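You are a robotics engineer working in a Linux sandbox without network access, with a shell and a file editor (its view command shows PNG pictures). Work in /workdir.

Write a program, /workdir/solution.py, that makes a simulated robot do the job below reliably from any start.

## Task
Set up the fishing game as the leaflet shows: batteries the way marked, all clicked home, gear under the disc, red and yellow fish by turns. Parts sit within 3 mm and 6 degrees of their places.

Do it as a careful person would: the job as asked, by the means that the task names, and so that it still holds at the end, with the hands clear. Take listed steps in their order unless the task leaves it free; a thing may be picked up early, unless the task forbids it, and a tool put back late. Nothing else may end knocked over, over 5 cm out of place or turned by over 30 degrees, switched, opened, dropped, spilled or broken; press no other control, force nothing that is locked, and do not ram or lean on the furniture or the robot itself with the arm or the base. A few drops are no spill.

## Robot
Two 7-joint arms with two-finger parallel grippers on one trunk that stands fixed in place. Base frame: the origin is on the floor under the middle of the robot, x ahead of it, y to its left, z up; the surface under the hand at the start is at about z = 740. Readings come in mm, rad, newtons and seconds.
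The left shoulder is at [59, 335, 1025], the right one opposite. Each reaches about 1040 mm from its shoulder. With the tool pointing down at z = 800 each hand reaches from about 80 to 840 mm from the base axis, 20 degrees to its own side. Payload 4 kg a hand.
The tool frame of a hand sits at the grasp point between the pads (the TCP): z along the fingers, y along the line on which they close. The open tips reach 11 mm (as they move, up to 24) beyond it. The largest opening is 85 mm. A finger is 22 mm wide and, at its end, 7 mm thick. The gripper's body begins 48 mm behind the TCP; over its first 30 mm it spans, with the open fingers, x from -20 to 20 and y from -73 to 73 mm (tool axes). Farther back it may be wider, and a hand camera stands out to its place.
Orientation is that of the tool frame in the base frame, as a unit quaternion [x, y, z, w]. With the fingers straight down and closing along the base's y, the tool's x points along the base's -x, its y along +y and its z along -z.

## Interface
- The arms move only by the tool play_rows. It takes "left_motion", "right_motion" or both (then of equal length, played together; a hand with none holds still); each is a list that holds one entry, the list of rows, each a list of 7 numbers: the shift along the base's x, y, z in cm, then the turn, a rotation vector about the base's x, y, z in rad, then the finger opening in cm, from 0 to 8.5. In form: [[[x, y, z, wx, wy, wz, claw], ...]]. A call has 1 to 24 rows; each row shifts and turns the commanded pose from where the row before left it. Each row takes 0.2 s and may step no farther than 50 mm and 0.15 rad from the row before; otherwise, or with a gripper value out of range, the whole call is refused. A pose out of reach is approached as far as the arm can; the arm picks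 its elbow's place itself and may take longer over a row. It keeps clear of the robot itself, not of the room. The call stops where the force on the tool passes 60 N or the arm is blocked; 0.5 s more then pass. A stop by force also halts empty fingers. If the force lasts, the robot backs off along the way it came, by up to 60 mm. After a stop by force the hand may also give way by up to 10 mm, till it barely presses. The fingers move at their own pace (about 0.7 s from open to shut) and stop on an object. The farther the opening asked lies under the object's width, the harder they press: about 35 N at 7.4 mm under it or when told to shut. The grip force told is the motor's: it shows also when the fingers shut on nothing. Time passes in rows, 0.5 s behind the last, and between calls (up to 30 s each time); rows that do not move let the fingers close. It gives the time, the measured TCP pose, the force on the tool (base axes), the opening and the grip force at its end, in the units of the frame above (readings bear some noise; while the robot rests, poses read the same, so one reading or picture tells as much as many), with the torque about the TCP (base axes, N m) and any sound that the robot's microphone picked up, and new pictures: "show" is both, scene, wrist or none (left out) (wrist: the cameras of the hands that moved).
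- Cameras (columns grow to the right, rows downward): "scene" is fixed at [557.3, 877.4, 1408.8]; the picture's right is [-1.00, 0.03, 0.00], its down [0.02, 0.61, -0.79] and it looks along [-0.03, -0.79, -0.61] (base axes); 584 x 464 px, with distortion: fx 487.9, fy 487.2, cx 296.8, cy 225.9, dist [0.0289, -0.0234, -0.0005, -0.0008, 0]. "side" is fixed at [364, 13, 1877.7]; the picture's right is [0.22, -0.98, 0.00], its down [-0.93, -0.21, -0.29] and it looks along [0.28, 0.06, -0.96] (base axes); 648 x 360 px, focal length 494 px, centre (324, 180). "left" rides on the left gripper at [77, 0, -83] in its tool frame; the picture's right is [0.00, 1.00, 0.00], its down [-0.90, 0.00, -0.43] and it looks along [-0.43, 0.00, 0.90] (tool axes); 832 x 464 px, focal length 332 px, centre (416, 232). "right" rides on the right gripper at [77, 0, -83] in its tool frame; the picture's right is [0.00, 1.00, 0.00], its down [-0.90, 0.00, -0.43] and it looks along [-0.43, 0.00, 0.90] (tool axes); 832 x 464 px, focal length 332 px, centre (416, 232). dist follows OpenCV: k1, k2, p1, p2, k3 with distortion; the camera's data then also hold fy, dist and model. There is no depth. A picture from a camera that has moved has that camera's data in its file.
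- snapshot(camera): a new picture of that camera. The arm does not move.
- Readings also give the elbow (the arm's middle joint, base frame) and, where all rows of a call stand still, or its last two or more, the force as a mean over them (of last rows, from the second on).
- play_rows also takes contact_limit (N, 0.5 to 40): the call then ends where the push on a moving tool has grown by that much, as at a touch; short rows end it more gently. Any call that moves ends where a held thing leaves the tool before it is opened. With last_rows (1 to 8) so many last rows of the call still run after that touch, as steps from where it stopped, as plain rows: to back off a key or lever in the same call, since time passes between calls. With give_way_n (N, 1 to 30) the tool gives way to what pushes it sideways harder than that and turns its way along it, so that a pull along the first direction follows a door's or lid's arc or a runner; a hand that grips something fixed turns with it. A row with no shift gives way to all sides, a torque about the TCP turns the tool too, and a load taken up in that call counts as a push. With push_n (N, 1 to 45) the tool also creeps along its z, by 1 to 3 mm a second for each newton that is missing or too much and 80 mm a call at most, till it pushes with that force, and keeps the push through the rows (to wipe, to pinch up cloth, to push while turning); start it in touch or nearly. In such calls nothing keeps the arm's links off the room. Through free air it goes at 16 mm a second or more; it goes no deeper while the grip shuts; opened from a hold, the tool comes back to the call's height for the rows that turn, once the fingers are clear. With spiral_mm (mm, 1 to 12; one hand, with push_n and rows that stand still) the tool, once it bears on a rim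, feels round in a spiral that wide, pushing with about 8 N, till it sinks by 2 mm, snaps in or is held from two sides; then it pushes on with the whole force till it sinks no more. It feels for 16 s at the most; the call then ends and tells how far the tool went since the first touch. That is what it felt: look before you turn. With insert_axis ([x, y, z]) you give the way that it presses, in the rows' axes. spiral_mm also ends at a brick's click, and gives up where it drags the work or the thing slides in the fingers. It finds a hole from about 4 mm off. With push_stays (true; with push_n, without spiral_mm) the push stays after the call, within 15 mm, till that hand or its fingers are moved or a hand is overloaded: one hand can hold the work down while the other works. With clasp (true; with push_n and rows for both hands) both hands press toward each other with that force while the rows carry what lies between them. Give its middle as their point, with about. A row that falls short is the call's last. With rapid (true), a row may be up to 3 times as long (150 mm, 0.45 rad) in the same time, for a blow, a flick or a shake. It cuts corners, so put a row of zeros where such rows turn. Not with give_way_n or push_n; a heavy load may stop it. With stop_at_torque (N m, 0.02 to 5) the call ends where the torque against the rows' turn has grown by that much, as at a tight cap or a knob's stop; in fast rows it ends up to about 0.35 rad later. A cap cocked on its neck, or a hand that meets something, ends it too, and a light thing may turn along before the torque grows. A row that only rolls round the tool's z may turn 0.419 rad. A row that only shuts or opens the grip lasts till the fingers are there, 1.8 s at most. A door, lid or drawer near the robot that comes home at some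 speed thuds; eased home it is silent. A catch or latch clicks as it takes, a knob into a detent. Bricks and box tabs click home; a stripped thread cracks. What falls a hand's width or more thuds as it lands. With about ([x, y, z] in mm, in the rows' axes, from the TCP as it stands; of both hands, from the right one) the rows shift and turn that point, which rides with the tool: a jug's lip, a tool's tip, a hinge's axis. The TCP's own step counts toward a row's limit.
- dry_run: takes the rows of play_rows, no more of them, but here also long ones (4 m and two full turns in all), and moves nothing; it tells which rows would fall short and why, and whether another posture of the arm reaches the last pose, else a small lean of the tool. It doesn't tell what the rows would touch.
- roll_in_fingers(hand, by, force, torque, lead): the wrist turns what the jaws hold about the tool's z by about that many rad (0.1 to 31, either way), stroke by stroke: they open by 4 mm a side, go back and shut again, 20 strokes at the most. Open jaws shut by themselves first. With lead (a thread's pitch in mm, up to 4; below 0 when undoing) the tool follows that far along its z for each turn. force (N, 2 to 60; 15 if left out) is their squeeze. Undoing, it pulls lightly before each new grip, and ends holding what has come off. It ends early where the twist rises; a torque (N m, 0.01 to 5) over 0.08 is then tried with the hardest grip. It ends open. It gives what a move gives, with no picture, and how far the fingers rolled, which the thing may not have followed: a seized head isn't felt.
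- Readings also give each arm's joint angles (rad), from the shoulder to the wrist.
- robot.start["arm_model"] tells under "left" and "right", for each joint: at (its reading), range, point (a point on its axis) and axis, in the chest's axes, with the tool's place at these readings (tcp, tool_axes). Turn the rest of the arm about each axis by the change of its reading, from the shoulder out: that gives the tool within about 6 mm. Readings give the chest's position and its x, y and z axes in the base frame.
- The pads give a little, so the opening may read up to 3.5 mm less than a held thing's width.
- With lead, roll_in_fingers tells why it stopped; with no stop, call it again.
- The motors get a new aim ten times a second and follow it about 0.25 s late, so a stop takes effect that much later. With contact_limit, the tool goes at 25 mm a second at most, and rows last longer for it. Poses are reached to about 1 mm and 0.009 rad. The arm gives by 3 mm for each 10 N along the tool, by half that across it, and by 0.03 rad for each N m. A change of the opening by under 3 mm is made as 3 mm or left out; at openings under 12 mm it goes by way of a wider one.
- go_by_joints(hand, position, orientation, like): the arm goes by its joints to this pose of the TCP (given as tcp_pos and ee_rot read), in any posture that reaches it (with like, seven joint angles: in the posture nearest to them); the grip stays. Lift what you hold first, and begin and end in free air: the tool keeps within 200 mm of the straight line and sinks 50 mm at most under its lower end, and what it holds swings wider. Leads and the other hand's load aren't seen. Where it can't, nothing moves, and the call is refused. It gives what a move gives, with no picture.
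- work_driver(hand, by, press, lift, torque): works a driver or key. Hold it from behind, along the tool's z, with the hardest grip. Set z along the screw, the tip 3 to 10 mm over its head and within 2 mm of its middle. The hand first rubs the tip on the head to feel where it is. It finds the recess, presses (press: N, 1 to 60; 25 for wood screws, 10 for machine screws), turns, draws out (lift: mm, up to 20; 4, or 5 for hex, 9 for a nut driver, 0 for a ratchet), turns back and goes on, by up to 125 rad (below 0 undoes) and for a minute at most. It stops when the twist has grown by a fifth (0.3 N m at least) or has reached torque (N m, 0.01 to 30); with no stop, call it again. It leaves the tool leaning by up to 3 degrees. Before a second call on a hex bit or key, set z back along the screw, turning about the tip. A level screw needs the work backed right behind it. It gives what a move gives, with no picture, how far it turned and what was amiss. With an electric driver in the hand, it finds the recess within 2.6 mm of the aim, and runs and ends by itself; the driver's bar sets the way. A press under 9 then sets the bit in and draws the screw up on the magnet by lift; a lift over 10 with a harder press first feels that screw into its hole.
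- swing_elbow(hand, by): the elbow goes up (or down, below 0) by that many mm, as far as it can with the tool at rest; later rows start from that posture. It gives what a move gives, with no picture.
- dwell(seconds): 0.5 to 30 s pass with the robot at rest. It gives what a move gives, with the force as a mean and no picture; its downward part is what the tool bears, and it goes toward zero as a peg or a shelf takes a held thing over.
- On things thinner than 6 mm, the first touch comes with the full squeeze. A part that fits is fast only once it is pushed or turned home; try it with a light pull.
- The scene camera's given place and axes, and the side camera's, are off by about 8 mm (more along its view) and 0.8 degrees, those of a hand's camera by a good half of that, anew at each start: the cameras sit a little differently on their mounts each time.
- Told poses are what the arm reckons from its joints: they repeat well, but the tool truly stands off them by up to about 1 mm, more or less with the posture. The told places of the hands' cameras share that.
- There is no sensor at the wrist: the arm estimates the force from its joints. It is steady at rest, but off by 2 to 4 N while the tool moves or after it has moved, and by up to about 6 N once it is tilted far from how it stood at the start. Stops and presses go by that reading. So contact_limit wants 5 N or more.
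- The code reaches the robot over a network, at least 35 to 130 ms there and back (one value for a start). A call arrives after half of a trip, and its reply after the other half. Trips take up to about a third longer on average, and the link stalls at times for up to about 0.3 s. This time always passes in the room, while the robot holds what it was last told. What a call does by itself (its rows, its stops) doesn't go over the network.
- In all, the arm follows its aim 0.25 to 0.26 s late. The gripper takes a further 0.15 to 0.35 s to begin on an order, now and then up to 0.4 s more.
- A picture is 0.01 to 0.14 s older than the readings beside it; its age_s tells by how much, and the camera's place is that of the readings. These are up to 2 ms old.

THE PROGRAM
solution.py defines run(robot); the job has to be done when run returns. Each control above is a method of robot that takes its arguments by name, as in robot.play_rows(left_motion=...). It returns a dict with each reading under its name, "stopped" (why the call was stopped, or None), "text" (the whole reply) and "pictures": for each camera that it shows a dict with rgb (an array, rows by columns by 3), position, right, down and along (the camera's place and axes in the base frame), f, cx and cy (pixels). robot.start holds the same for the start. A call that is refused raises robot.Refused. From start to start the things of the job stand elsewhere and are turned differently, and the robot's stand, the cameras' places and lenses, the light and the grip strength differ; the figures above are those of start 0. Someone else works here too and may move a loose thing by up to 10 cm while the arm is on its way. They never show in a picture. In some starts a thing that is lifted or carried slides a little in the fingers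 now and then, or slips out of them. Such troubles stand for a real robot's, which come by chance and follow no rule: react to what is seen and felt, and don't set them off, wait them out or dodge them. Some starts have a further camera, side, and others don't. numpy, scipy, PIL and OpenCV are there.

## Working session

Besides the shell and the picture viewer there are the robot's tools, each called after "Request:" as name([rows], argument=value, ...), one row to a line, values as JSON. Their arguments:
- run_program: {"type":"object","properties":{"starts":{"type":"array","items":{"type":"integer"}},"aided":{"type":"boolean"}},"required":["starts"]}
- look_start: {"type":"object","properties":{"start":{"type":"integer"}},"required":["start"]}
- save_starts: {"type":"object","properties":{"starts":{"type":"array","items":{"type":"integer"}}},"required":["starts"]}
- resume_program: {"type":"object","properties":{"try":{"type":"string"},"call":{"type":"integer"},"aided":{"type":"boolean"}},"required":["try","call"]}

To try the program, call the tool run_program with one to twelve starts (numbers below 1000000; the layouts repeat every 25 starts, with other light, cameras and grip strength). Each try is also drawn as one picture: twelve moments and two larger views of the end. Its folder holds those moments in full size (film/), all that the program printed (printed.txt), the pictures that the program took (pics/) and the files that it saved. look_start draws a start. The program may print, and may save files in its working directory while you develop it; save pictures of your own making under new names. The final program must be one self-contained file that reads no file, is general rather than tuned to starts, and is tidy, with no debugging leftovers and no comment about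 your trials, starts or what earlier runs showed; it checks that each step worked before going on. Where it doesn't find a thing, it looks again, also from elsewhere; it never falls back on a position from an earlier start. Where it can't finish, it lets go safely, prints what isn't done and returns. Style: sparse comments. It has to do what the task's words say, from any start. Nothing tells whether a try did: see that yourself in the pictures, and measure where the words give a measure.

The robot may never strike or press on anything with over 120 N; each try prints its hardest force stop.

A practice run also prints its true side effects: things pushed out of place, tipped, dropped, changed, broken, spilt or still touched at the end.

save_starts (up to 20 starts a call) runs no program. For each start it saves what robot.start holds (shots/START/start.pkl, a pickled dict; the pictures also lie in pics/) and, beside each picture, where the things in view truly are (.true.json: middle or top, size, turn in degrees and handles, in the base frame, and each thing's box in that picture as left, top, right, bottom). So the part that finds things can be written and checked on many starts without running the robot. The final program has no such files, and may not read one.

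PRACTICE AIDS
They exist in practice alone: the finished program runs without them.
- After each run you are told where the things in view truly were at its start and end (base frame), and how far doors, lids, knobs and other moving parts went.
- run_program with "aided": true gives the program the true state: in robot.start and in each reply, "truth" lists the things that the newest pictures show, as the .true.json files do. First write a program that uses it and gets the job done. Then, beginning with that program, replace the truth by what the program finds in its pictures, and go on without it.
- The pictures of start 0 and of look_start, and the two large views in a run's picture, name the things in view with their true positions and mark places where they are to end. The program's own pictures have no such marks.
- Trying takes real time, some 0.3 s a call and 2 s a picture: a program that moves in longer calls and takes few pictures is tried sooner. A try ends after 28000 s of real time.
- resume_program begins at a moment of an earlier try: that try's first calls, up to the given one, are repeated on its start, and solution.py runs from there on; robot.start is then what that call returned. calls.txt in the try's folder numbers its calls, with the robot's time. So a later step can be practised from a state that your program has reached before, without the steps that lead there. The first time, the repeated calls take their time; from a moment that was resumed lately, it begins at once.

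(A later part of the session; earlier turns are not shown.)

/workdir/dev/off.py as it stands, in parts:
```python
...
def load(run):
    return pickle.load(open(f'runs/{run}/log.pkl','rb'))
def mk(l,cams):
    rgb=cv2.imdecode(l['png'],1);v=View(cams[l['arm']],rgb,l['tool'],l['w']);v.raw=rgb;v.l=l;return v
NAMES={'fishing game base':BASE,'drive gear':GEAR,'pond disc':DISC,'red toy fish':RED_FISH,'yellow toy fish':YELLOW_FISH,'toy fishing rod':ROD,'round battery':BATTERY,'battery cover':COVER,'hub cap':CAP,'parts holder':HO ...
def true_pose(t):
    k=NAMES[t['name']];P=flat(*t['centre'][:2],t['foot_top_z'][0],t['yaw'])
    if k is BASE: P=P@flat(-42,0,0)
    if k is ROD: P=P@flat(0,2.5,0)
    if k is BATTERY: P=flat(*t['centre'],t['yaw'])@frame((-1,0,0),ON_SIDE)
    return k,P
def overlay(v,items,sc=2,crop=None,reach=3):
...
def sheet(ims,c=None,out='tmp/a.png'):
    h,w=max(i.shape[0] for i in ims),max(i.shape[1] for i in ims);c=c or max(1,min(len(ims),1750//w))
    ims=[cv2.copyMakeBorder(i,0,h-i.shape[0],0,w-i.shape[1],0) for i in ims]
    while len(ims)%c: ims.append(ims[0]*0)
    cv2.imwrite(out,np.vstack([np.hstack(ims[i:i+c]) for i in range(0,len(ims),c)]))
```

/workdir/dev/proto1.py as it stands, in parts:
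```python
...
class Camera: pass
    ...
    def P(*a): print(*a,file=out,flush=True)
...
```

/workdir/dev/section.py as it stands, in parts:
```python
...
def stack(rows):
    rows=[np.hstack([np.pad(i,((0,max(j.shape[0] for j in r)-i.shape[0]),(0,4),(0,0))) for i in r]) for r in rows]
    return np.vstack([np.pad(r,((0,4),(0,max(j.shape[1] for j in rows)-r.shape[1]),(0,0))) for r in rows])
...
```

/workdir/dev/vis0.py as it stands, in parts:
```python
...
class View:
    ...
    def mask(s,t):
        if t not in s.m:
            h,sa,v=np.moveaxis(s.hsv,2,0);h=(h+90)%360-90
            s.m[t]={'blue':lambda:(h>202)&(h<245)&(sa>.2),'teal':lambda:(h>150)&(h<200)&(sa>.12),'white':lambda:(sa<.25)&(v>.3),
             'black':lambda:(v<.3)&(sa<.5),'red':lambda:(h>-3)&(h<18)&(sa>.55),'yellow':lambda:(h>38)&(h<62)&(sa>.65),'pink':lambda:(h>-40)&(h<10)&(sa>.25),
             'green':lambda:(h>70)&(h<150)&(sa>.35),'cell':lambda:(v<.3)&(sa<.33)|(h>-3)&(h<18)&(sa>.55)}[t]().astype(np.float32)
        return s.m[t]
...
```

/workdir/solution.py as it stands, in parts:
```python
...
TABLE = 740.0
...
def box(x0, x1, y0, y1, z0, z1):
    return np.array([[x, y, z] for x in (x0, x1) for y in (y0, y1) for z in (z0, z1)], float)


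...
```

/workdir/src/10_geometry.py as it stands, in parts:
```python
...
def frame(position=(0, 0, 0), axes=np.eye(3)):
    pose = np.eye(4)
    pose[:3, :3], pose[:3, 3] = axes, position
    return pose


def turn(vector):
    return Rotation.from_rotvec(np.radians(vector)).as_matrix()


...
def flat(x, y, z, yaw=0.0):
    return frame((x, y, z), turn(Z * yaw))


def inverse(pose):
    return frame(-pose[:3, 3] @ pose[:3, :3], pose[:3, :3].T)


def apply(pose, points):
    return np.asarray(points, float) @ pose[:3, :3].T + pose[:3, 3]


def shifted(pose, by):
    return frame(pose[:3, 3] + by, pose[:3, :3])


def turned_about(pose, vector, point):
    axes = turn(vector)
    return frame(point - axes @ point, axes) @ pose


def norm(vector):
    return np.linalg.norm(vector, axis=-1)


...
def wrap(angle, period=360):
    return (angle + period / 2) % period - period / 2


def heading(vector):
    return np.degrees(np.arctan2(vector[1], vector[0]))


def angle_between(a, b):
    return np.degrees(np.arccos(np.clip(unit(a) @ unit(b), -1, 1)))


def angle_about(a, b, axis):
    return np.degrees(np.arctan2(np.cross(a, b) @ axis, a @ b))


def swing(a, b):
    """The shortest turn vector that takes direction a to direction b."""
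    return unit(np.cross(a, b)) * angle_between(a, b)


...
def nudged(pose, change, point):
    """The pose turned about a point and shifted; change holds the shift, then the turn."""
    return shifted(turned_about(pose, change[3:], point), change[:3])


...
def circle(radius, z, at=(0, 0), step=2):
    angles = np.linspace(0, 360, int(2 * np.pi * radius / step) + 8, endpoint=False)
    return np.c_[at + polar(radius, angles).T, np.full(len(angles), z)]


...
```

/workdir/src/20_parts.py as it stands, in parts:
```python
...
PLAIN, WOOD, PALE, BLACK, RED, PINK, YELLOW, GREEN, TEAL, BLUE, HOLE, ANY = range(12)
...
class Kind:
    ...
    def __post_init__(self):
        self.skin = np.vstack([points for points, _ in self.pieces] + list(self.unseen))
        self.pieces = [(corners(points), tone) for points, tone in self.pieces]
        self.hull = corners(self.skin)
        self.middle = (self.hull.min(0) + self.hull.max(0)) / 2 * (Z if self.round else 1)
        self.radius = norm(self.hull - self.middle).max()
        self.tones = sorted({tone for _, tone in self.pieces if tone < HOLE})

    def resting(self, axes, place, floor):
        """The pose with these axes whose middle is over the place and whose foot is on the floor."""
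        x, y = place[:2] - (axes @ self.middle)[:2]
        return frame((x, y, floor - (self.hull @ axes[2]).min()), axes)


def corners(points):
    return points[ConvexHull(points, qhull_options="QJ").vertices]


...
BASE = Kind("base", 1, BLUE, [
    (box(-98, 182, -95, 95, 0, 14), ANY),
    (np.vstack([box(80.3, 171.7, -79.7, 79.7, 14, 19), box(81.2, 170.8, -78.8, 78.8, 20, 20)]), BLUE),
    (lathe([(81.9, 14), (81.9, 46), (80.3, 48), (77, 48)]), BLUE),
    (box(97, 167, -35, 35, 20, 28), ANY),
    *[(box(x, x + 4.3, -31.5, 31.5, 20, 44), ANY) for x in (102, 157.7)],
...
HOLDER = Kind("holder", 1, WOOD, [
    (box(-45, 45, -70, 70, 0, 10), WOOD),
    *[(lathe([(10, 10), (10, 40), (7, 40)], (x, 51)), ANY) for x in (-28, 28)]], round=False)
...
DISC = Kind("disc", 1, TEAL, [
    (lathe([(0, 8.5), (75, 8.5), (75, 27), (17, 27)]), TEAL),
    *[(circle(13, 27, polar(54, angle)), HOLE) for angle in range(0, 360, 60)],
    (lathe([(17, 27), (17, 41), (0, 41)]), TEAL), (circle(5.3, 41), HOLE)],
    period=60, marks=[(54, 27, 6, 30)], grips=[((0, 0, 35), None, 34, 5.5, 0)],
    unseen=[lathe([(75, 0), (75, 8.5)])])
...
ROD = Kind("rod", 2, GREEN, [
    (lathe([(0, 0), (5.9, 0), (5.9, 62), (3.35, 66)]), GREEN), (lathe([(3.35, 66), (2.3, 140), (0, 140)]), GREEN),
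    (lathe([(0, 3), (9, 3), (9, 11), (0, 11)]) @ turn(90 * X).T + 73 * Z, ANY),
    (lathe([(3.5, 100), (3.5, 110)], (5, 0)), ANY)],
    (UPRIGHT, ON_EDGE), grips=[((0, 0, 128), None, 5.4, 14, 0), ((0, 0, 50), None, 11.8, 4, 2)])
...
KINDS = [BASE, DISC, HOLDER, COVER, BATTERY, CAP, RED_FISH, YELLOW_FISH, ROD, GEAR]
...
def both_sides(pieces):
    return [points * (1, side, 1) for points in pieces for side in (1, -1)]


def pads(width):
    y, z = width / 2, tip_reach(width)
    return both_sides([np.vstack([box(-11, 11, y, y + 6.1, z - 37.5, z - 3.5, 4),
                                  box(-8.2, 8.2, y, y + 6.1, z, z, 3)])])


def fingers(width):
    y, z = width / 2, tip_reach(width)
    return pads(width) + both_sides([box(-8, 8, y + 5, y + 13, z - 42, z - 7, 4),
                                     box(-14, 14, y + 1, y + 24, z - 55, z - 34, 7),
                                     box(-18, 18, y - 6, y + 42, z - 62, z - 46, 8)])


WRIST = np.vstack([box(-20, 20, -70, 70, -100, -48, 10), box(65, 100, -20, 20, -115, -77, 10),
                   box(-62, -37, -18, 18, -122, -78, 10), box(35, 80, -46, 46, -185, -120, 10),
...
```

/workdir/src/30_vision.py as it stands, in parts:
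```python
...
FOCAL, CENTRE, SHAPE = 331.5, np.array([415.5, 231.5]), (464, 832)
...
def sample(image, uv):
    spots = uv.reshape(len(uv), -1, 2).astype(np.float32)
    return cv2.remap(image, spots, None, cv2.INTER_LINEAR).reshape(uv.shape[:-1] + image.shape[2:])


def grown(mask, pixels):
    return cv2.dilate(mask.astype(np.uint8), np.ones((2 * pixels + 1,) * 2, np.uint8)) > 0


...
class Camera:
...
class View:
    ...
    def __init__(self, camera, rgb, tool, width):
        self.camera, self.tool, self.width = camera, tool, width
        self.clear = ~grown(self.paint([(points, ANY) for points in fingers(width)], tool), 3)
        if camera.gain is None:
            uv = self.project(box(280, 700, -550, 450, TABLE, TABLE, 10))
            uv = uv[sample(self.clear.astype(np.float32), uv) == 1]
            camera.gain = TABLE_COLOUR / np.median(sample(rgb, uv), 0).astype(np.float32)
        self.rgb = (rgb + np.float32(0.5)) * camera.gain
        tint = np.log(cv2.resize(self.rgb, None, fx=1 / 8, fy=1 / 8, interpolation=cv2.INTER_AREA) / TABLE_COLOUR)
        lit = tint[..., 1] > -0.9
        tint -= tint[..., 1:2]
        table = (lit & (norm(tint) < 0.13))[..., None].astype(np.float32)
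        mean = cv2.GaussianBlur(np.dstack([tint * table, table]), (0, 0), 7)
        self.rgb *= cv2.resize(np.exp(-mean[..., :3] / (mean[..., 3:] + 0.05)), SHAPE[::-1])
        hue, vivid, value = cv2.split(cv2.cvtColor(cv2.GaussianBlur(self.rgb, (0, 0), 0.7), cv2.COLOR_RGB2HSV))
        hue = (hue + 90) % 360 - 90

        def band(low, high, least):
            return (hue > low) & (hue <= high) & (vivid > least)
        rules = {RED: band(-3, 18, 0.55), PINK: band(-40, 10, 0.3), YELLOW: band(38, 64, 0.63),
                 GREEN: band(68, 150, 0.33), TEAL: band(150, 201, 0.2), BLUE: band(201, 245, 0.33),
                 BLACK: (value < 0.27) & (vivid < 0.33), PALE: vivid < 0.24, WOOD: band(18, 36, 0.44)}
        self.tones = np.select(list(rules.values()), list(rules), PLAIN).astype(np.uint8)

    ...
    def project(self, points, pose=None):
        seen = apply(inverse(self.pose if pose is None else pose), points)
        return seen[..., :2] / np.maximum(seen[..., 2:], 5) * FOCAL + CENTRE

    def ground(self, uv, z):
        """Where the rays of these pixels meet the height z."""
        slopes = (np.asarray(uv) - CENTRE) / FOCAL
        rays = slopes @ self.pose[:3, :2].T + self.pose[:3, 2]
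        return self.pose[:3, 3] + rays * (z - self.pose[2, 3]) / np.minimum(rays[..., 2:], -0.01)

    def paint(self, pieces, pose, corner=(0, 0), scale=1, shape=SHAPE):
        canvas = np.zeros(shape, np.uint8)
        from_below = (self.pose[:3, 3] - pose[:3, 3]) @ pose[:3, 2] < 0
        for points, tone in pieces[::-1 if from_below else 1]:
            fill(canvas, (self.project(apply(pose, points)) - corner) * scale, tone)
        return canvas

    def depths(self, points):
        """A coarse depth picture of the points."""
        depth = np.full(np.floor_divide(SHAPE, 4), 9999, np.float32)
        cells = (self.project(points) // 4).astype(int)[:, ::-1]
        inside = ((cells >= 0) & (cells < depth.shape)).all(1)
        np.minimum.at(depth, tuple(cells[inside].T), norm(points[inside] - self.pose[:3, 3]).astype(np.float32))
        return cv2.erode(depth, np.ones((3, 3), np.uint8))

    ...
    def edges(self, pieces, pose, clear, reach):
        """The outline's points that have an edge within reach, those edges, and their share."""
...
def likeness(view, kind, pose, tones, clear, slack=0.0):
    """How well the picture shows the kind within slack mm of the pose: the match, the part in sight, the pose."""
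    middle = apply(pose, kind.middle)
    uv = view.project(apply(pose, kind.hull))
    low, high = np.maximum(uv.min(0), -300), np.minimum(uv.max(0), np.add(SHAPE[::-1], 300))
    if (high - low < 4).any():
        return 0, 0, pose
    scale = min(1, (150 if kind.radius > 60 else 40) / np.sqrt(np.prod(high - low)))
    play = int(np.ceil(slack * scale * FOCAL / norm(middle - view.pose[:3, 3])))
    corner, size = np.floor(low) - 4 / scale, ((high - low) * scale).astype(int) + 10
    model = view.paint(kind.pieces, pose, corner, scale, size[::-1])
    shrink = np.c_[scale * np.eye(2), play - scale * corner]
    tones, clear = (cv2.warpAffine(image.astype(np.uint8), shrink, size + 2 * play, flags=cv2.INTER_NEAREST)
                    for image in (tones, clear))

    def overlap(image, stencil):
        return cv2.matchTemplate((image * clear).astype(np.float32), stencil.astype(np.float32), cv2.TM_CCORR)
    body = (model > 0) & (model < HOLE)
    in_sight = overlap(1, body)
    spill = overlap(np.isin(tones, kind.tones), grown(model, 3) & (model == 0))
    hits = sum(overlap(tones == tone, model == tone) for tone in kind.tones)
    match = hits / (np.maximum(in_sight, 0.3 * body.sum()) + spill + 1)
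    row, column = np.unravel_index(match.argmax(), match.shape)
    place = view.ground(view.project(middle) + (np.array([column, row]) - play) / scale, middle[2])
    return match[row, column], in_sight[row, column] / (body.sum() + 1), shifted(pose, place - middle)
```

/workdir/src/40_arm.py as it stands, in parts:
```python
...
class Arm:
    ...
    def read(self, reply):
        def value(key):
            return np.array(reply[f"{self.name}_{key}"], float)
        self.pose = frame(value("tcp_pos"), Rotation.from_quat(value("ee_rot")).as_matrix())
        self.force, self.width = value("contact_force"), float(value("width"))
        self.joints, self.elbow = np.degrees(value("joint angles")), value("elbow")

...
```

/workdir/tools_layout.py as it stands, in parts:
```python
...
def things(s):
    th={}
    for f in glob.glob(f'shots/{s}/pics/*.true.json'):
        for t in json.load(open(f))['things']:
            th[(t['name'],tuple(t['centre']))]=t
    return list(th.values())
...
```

View /workdir/tmp/a.png

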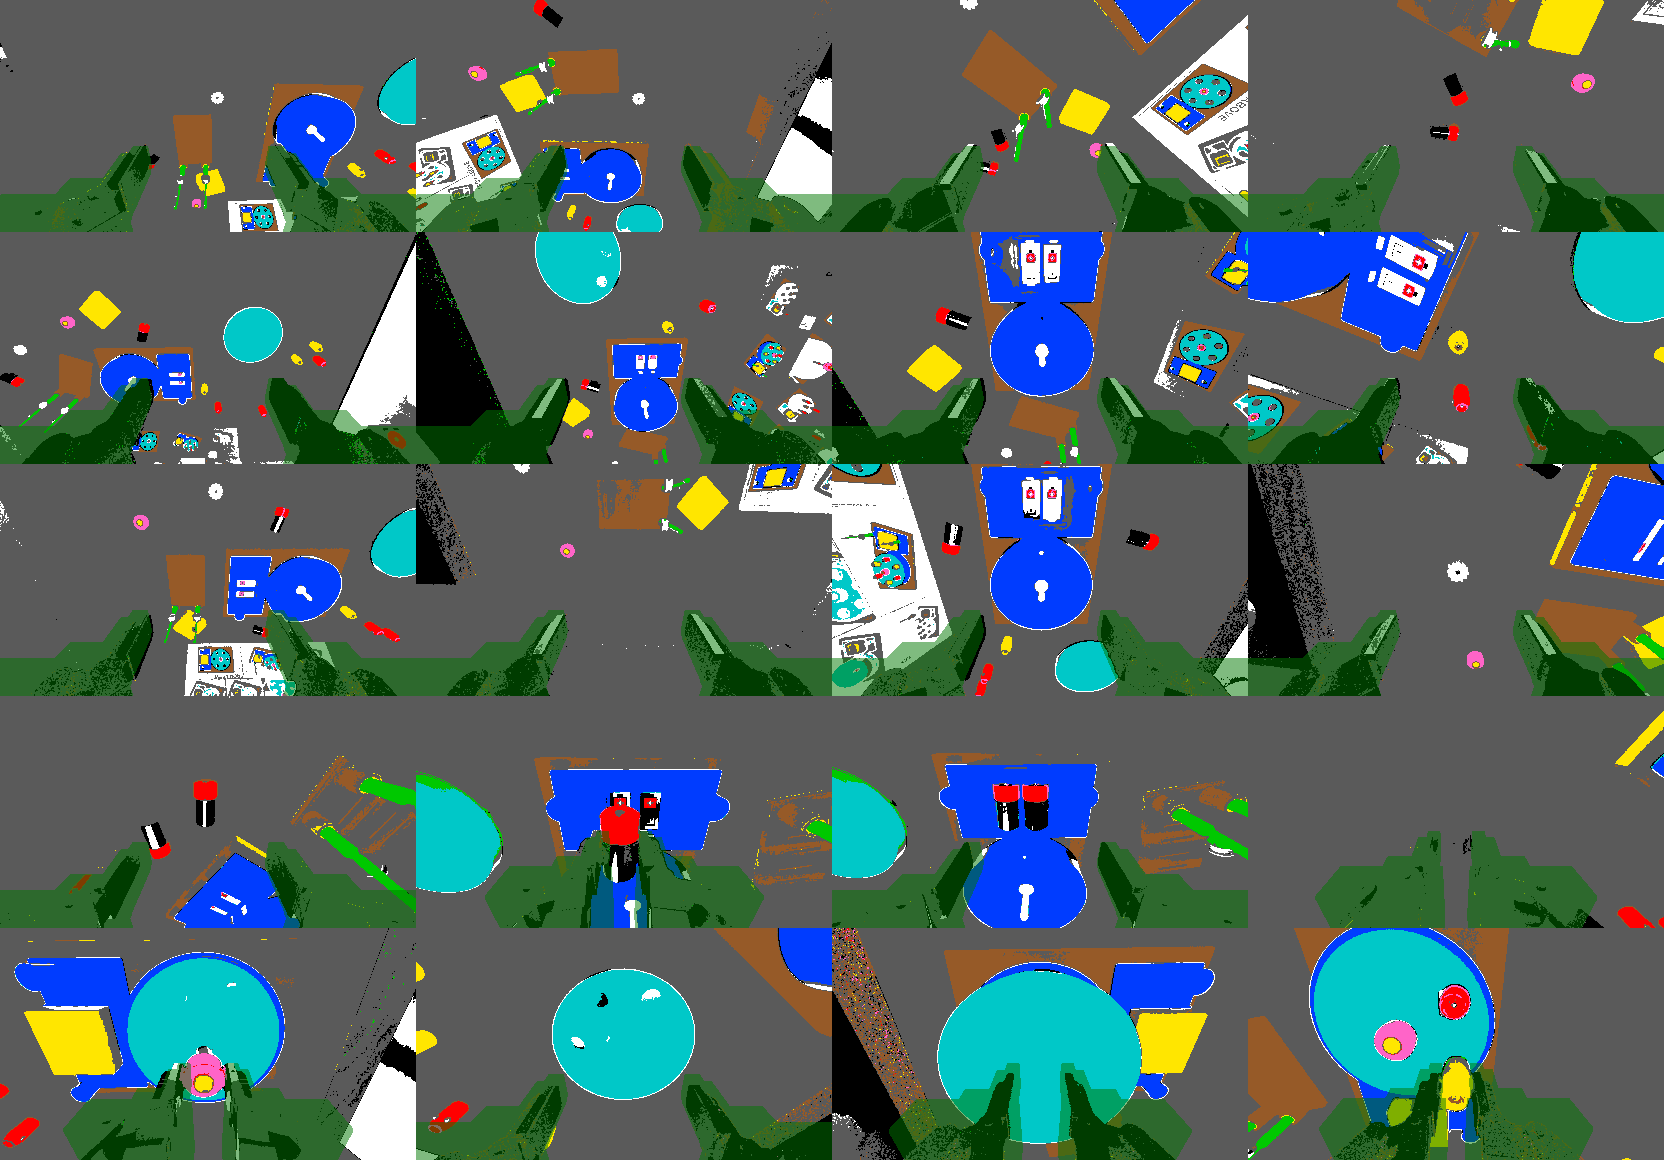

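```bash
cd /workdir && python3 - <<'E'
s=open('src/20_parts.py').read()
s=s.replace('''    return points[ConvexHull(points, qhull_options="QJ").vertices]''','''    return points[ConvexHull(points if np.ptp(points[:, 2]) else points[:, :2]).vertices]''')
open('src/20_parts.py','w').write(s)
E
cat > src/35_scene.py <<'E'
# ---------------------------------------------------------------- the things on the table

def on_table(points):
    x, y = points[..., 0], points[..., 1]
    return (x > 220) & (x < 1060) & (y > -740) & (y < 620)


class Relief:
    """A height map of some things."""

    def __init__(self, things):
        self.maps = {0: np.full((650, 900), TABLE, np.float32)}
        for thing in things:
            points = apply(thing.pose, thing.kind.skin)
            np.maximum.at(self.maps[0], self.cells(points), points[:, 2].astype(np.float32))
        self.maps[0] = cv2.morphologyEx(self.maps[0], cv2.MORPH_CLOSE, np.ones((3, 3), np.uint8))

    def cells(self, points):
        return tuple(np.clip((points[:, :2] + (0, 900)) // 2, 0, (649, 899)).astype(int).T)

    def heights(self, points, margin=0):
        if margin not in self.maps:
            disc = cv2.getStructuringElement(cv2.MORPH_ELLIPSE, (margin // 2 * 2 + 1,) * 2)
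            self.maps[margin] = cv2.dilate(self.maps[0], disc)
        return self.maps[margin][self.cells(points)]

    def overlap(self, points, margin):
        """How far the points must rise to be clear of all that comes within margin of them sideways."""
        return float((self.heights(points, margin) - points[:, 2]).max())


@dataclass(eq=False)
class Thing:
    """A thing with its pose, which is relative to its carrier once it is seated on one."""
    kind: Kind
    place: np.ndarray
    carrier: object = None
    sights: list = field(default_factory=list)

    @property
    def pose(self):
        return self.carrier.pose @ self.place if self.carrier else self.place

    @pose.setter
    def pose(self, pose):
        self.place = inverse(self.carrier.pose) @ pose if self.carrier else pose

    @property
    def middle(self):
        return apply(self.pose, self.kind.middle)

    def attach(self, carrier):
        pose, self.carrier = self.pose, carrier
        self.pose, self.sights = pose, []

    def seen_in(self, view):
        return bool(self.sights) and self.sights[-1][0] is view

    def refit(self, sights, spread, reaches=(6, 3, 2)):
        pose, middle = self.pose, self.middle
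        change = fit(sights, lambda trial: [nudged(pose, trial, middle)] * len(sights), spread, reaches)
        self.pose = nudged(pose, change, middle)


def blobs(mask):
    """Pixel count and middle of each patch, largest first."""
    solid = cv2.morphologyEx(mask.astype(np.uint8), cv2.MORPH_OPEN, np.ones((3, 3), np.uint8))
    _, _, stats, middles = cv2.connectedComponentsWithStats(solid)
    return sorted(zip(stats[1:, cv2.CC_STAT_AREA], middles[1:]), key=lambda blob: -blob[0])[:12]


def best_pose(view, kind, uv, floors, tones, clear):
    """The resting pose near a pixel that matches the picture best, and its match."""
    def tried(pose, slack):
        match, seen, pose = likeness(view, kind, pose, tones, clear, slack)
        return match + 0.15 * (seen - 1), pose
    results = []
    for floor in floors:
        for rest in kind.rests:
            place = view.ground(uv, apply(kind.resting(rest, 0 * X, floor), kind.middle)[2])
            spins = kind.round and abs(rest[2, 2]) > 0.9
            match, pose = max((tried(kind.resting(turn(Z * yaw) @ rest, place, floor), 0.6 * kind.radius + 5)
                               for yaw in range(0, 360, 360 if spins else 15)), key=first)
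            for yaws in ([0], [0]) if spins else ([-10, -5, 0, 5, 10], [-2, 0, 2]):
                match, pose = max((tried(turned_about(pose, Z * yaw, apply(pose, kind.middle)), 0.1 * kind.radius + 3)
                                   for yaw in yaws), key=first)
            results.append((match - 0.06 * (rest is not kind.rests[0]), pose))
    return max(results, key=first)


def first(pair):
    return pair[0]


def calibrate(camera, views, base):
    """Corrects the camera's mount by its views of the base and of the finger pads."""
    mount, edge = camera.mount, np.zeros(SHAPE, bool)
    edge[:335] = True
    sights = [(view, BASE.pieces, ~grown(~view.clear, 25), 1) for view in views]
    sights += [(view, [(corners(pad), HOLE) for pad in pads(view.width)], edge, 1 / len(views)) for view in views]

    def poses_for(change):
        undo = mount @ inverse(mount @ frame(change[:3], turn(change[3:6])))
        moved = base @ flat(change[6], change[7], 0, change[8])
        return ([view.tool @ undo @ inverse(view.tool) @ moved for view in views]
                + [view.tool @ undo for view in views])
    change = fit(sights, poses_for, [6, 6, 6, 0.6, 0.6, 0.6, 30, 30, 10], (30, 20, 12, 6, 3, 2))
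    shares = [view.edges(pieces, pose, clear, 1)[3] for (view, pieces, clear, _), pose in zip(sights, poses_for(change))]
    camera.mount = mount @ frame(change[:3], turn(change[3:6]))
    return change, shares


E
cat > tmp/t.py <<'E'
exec(open('dev/off.py').read())
ims=[];out={}
for s in(0,7,10,13,20,23):
    L=load(f'007_start{s}');cams={n:Camera() for n in('left','right')}
    for n in cams:
        V=[mk(l,cams) for l in L if l['arm']==n and l['tag'] in('start','in','base')]
        for v in V:
            t=time.time();m,P=best_pose(v,BASE,blobs((v.tones==BLUE)&v.clear)[0][1],[740],v.tones,v.clear)
            T=true_pose([t for t in v.l['truth'] if 'base' in t['name']][0])[1]
            print(round(m,2),(P[:2,3]-T[:2,3]).round(),round(wrap(heading(P[:,0])-heading(T[:,0]))),end=' | ')
        t=time.time()-t
        c,sh=calibrate(cams[n],V[1:],P);print(round(t,2),'\n ',s,n,c[:6],np.round(sh,2),(P@flat(c[6],c[7],0))[:2,3]-T[:2,3])
        v=mk(V[-1].l,cams)
        if n=='right' and s in(0,7): ims.append(overlay(v,[(BASE.pieces,P@flat(c[6],c[7],0,c[8])),([(corners(p),ANY) for p in fingers(v.width)[2:]]+[(corners(p),HOLE) for p in pads(v.width)],v.tool,v.clear|True)]))
    out[s]={n:(c.mount,c.gain) for n,c in cams.items()}
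pickle.dump(out,open('tmp/cams.pkl','wb'));sheet(ims)
E
python3 tmp/t.py
```

```text
0.83 [6. 4.] -19 | 0.93 [ 7. -2.] -1 | 0.94 [ 6. -3.] -1 | 0.91 [-3. -0.] -1 | 0.3 
  0 left [-3.39 -1.53 -1.37 -0.17 -0.32  0.14] [0.89 0.96 0.99 0.63 0.78 0.77] [ 0.88 -1.33]
0.89 [ 1. -1.] -1 | 0.9 [3. 1.] -1 | 0.94 [ 0. -1.] 1 | 0.86 [-1.  2.] -1 | 0.32 
  0 right [-0.73  2.92 -1.52  0.14  0.33 -0.03] [0.66 1.   1.   0.69 0.65 0.72] [-0.77  0.19]
0.88 [6. 3.] 2 | 0.92 [3. 2.] 2 | 0.9 [4. 4.] 2 | 0.85 [-1.  3.] 0 | 0.33 
  7 left [-3.02  0.66 -3.34 -0.05  0.29  0.26] [0.89 0.97 0.97 0.73 0.73 0.73] [1.62 0.94]
0.83 [-1. -1.] 0 | 0.86 [1. 4.] -47 | 0.71 [ 2. -1.] 178 | 0.8 [-3.  6.] 3 | 0.34 
  7 right [  0.44   1.27 -10.74  -0.14   0.24   0.13] [0.85 0.97 0.95 0.7  0.7  0.7 ] [0.08 0.13]
0.94 [-6. -6.] 2 | 0.92 [0. 3.] 0 | 0.96 [-1.  6.] 0 | 0.9 [ 2. -7.] 0 | 0.27 
  10 left [-0.14  4.3   5.52 -0.28  0.16  0.1 ] [0.91 0.87 1.   0.72 0.58 0.72] [-0.08 -0.4 ]
0.93 [ 7. -3.] 0 | 0.93 [9. 4.] 0 | 0.97 [7. 1.] 0 | 0.93 [-6. -2.] 0 | 0.3 
  10 right [ 5.34 -1.01  4.04  0.07  0.21 -0.39] [0.78 0.99 1.   0.8  0.82 0.8 ] [ 0.5  -0.77]
0.9 [ 2. -1.] -1 | 0.91 [-2.  2.] -1 | 0.94 [-1. -2.] -1 | 0.91 [3. 0.] -1 | 0.29 
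  13 left [ 4.86 -1.95 -2.4  -0.33 -0.42 -0.29] [0.89 0.98 1.   0.77 0.68 0.77] [ 0.21 -0.41]
0.9 [3. 5.] 1 | 0.88 [-4. -4.] 1 | 0.91 [-5. -1.] -1 | 0.85 [ 8. -2.] 1 | 0.31 
  13 right [-5.95  5.95 -5.27  0.59 -0.04  0.25] [0.9  0.98 1.   0.64 0.69 0.69] [ 0.84 -1.07]
0.94 [ 4. -2.] 0 | 0.93 [-0. -7.] 0 | 0.95 [ 1. -3.] 0 | 0.94 [-2.  1.] 0 | 0.32 
  20 left [-0.82  1.92 -3.18  0.62 -0.06  0.08] [0.9  0.98 0.96 0.58 0.73 0.73] [0.61 0.08]
0.92 [-1. -8.] 0 | 0.81 [9. 3.] -8 | 0.95 [10.  2.] 0 | 0.95 [-10.   1.] 0 | 0.3 
  20 right [ 6.17 -0.86  1.32 -0.21  0.59  0.14] [0.87 0.94 0.96 0.69 0.77 0.77] [-0.18  1.17]
0.95 [-6. -3.] 0 | 0.93 [-2.  5.] 0 | 0.87 [1. 6.] 0 | 0.87 [-1. -6.] 0 | 0.29 
  23 left [-1.64  2.67  1.12 -0.56  0.33 -0.03] [0.9  0.97 0.96 0.7  0.71 0.71] [-0.09  0.35]
0.93 [4. 1.] 0 | 0.9 [-2.  3.] 0 | 0.89 [-4.  2.] 0 | 0.83 [ 1. -7.] 0 | 0.29 
  23 right [-2.02 -2.03 -5.15  0.15 -0.04 -0.01] [0.87 0.97 0.96 0.77 0.78 0.77] [-0.19  0.42]
```

View /workdir/tmp/a.png

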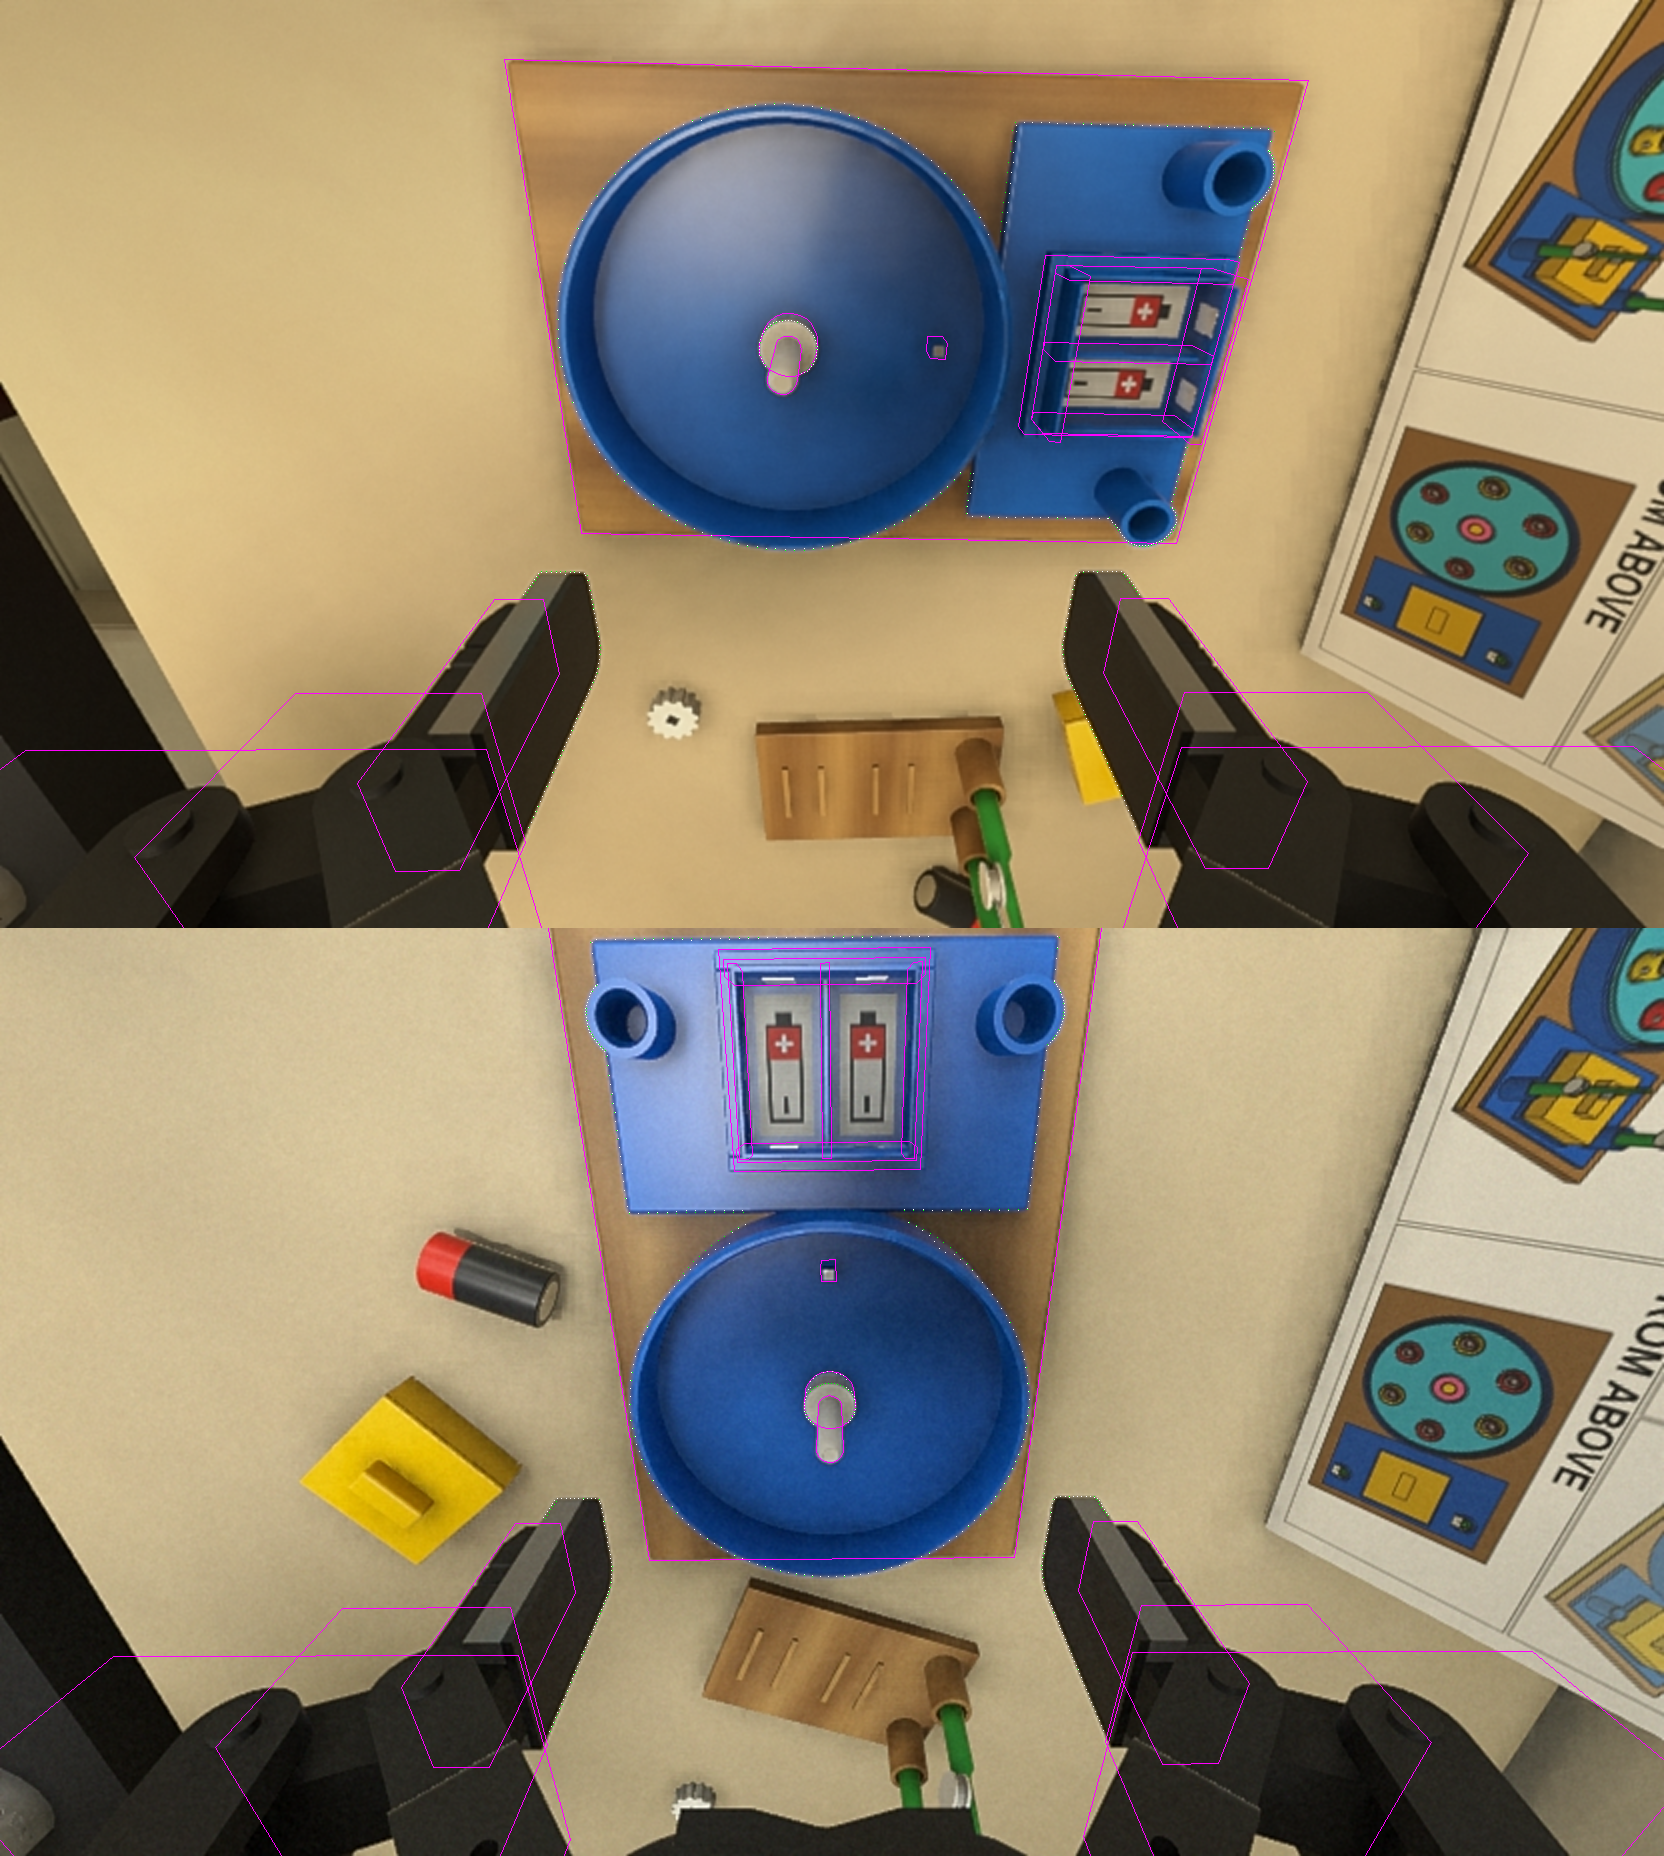

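```bash
cd /workdir && python3 - <<'E'
s=open('src/30_vision.py').read()
s=s.replace('''    corner, size = np.floor(low) - 4 / scale, ((high - low) * scale).astype(int) + 10
''','''    rim = 12 if kind.radius > 100 else 3
    corner, size = np.floor(low) - rim / scale, ((high - low) * scale).astype(int) + 2 * rim + 2
''').replace("grown(model, 3) & (model == 0)","grown(model, rim) & (model == 0)")
s=s.replace("for points in fingers(width)], tool), 3)","for points in fingers(width) + [PALM]], tool), 2)")
open('src/30_vision.py','w').write(s)
s=open('src/20_parts.py').read()
s=s.replace('''    return pads(width) + both_sides([box(-8, 8, y + 5, y + 13, z - 42, z - 7, 4),
                                     box(-14, 14, y + 1, y + 24, z - 55, z - 34, 7),
                                     box(-18, 18, y - 6, y + 42, z - 62, z - 46, 8)])


WRIST = np.vstack([box(''','''    link = np.vstack([box(-14, 14, y + 14, y + 24, z - 50, z - 48, 7), box(-14, 14, 30, 73, -75, -75, 10)])
    return pads(width) + both_sides([box(-8, 8, y + 5, y + 13, z - 42, z - 7, 4),
                                     box(-12, 12, y, y + 15, z - 70, z - 37, 6), link])


PALM = box(-22, 22, -40, 40, -100, -50, 10)
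WRIST = np.vstack([box(''')
open('src/20_parts.py','w').write(s)
s=open('src/35_scene.py').read()
a=s.index('def best_pose');b=s.index('def first')
s=s[:a]+'''def best_pose(view, kind, uv, floor, tones, clear):
    """The resting pose near a pixel that matches the picture best, and its match."""
    def tried(pose, slack, yaw=0):
        pose = turned_about(pose, Z * yaw, apply(pose, kind.middle))
        match, seen, pose = likeness(view, kind, pose, tones, clear, slack * kind.radius + 4)
        return match + 0.15 * (seen - 1), pose

    def best(options, count):
        return sorted(options, key=first, reverse=True)[:count]
    results = []
    for rest in kind.rests:
        place = view.ground(uv, apply(kind.resting(rest, 0 * X, floor), kind.middle)[2])
        sweeps = [range(0, 360, 15), [0], [-10, -5, 0, 5, 10], [-2, 0, 2]]
        if kind.round and abs(rest[2, 2]) > 0.9:
            sweeps = [[0]] * 4
        options = [(0, kind.resting(rest, place, floor))]
        for yaws, slack, count in zip(sweeps, (0.6, 0.2, 0.1, 0.05), (8, 2, 1, 1)):
            options = best([tried(pose, slack, yaw) for _, pose in options for yaw in yaws], count)
        results.append((options[0][0] - 0.06 * (rest is not kind.rests[0]), options[0][1]))
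    return best(results, 1)[0]


'''+s[b:]
s+='''class Scene:
    def __init__(self):
        self.things = []

    def of(self, *kinds):
        return [thing for thing in self.things if thing.kind in kinds]

    def relief(self, *without):
        return Relief([thing for thing in self.things if thing not in without])

    def clear_for(self, view, thing):
        """The pixels at which nothing comes between the camera and the thing."""
        for other in [thing] + self.things:
            if other not in view.depth:
                view.depth[other] = view.depths(apply(other.pose, other.kind.skin))
        own = np.where(view.depth[thing] < 9999, view.depth[thing], norm(thing.middle - view.pose[:3, 3]))
        nearest = np.min([own] + [view.depth[other] for other in self.things if other is not thing], axis=0)
        return view.clear & (nearest > own - 4).repeat(4, 0).repeat(4, 1)

    def settle(self, thing):
        """Rests a thing squarely on what is under it, if it nearly does."""
        kind, axes = thing.kind, thing.pose[:3, :3]
        ups = [turn(Z * yaw) @ rest[2] for rest in kind.rests
               for yaw in ([heading(axes[2]) - heading(rest[2])] if kind.round else [0, 180])]
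        lean = min((swing(axes @ up, Z) for up in ups), key=norm)
        if norm(lean) < (2 if kind is ROD else 9):
            thing.pose = turned_about(thing.pose, lean, thing.middle)
        points = apply(thing.pose, kind.skin)
        foot = points[:, 2].min()
        floors = Relief([other for other in self.of(BASE, HOLDER, DISC) if other is not thing])
        gap = foot - np.median(floors.heights(points[points[:, 2] < foot + 1]))
        if abs(gap) < 5:
            thing.pose = shifted(thing.pose, -gap * Z)

    def follow(self, view, thing):
        """Fits the thing to the picture; false if it is not there, None if the picture cannot tell."""
        kind, clear = thing.kind, self.clear_for(view, thing)
        match, seen, pose = likeness(view, kind, thing.pose, view.tones, clear, 6)
        if seen < (0.12 if kind is BASE else 0.45):
            return None
        if match < 0.5:
            return None if match > 0.3 and seen < 0.8 else False
        sight = (view, kind.pieces, clear, 1)
        older = sorted(thing.sights, key=lambda sight: norm(sight[0].pose[:3, 3] - thing.middle))[:2]
        older = [(*sight[:3], 0.4) for sight in older]
        thing.pose, thing.sights = pose, older + [sight]
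        if older and kind.grips:
            thing.refit(thing.sights, (6, 6, 6, 5, 5, 10))
        self.settle(thing)
        thing.refit([sight], (5, 5, 0.3, 0.1, 0.1, 10))
        return True

    def search(self, view, kind, tones, clear):
        floors = Relief([thing for thing in self.of(BASE, HOLDER, DISC) if kind.grips and thing.kind is not kind])
        for area, uv in blobs((tones == kind.tone) & clear):
            place = view.ground(uv, TABLE + 20)
            size = np.sqrt(area) * apply(inverse(view.pose), place)[2] / FOCAL
            if not on_table(place) or size < kind.least:
                continue
            floor = float(np.median(floors.heights(place + circle(8, 0))))
            match, pose = best_pose(view, kind, uv, floor, tones, clear)
            thing = Thing(kind, pose)
            if match > 0.55 and self.follow(view, thing):
                thing.match = match, likeness(view, kind, thing.pose, tones, thing.sights[-1][2])[0]
                if thing.match[1] > 0.7:
                    self.things.append(thing)
                    self.explain(view, thing, tones, clear)

    def explain(self, view, thing, tones, clear):
        """Takes a known thing out of the picture."""
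        model = view.paint(thing.kind.pieces, thing.pose)
        if thing.kind in (BASE, HOLDER, DISC):
            tones[grown(model, 4) & np.isin(tones, (thing.kind.tone, WOOD))] = PLAIN
        else:
            clear[grown(model, 2)] = False

    def notice(self, view):
        """Brings the list of things up to date with a new picture."""
        for kind in KINDS:
            for thing in self.of(kind):
                if self.follow(view, thing) is False:
                    self.things.remove(thing)
        tones, clear = view.tones.copy(), view.clear.copy()
        for thing in self.things:
            self.explain(view, thing, tones, clear)
        for kind in KINDS:
            if sum(thing.seen_in(view) for thing in self.of(kind)) < kind.count:
                self.search(view, kind, tones, clear)


'''
open('src/35_scene.py','w').write(s)
s=open('src/30_vision.py').read()
s=s.replace("self.camera, self.tool, self.width = camera, tool, width\n","self.camera, self.tool, self.width, self.depth = camera, tool, width, {}\n")
open('src/30_vision.py','w').write(s)
s=open('src/20_parts.py').read()
s=s.replace("        self.tones = sorted(","        self.least = 0.3 * np.median(np.ptp(self.hull, axis=0))\n        self.tones = sorted(")
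open('src/20_parts.py','w').write(s)
E
cat >> dev/off.py <<'E'
def cams_for(s):
    cams={}
    for n,(m,g) in pickle.load(open('tmp/cams.pkl','rb'))[s].items(): cams[n]=Camera();cams[n].mount=m;cams[n].gain=g
    return cams
def err(th,truth):
    c=[true_pose(t)[1] for t in truth if NAMES.get(t['name']) is th.kind]
    if not c: return None
    P=min(c,key=lambda P:norm(apply(P,th.kind.middle)-th.middle))
    return th.middle-apply(P,th.kind.middle),angle_between(P[:3,2],th.pose[:3,2]),wrap(angle_about(P[:3,0],th.pose[:3,0],P[:3,2]),th.kind.period)
E
cat > tmp/t.py <<'E'
exec(open('dev/off.py').read())
ims=[]
for s in(0,7,10,13,20,23):
    L=load(f'007_start{s}');cams=cams_for(s)
    g=np.stack(np.meshgrid(np.arange(1000,700,-1.5),np.arange(400,-400,-1.5),[740],indexing='ij'),-1)[:,:,0]
    S=[]
    for l in L:
        if l['tag'] in('start','in','base','out'):
            v=mk(l,cams);uv=v.project(g);c=sample((v.raw*v.camera.gain).astype(np.float32),uv);ok=sample(v.clear.astype(np.float32),uv)==1
            S.append(np.where(ok,c[...,2]/(c[...,0]+1e-3),np.nan))
    m=np.nan_to_num(np.nanmedian(S,0));ims.append(cv2.applyColorMap(np.clip((m-.5)*600,0,255).astype(np.uint8),cv2.COLORMAP_JET))
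sheet(ims)
E
python3 tmp/t.py 2>&1 | grep -v -i warn
```

```text
  m=np.nan_to_num(np.nanmedian(S,0));ims.append(cv2.applyColorMap(np.clip((m-.5)*600,0,255).astype(np.uint8),cv2.COLORMAP_JET))
```

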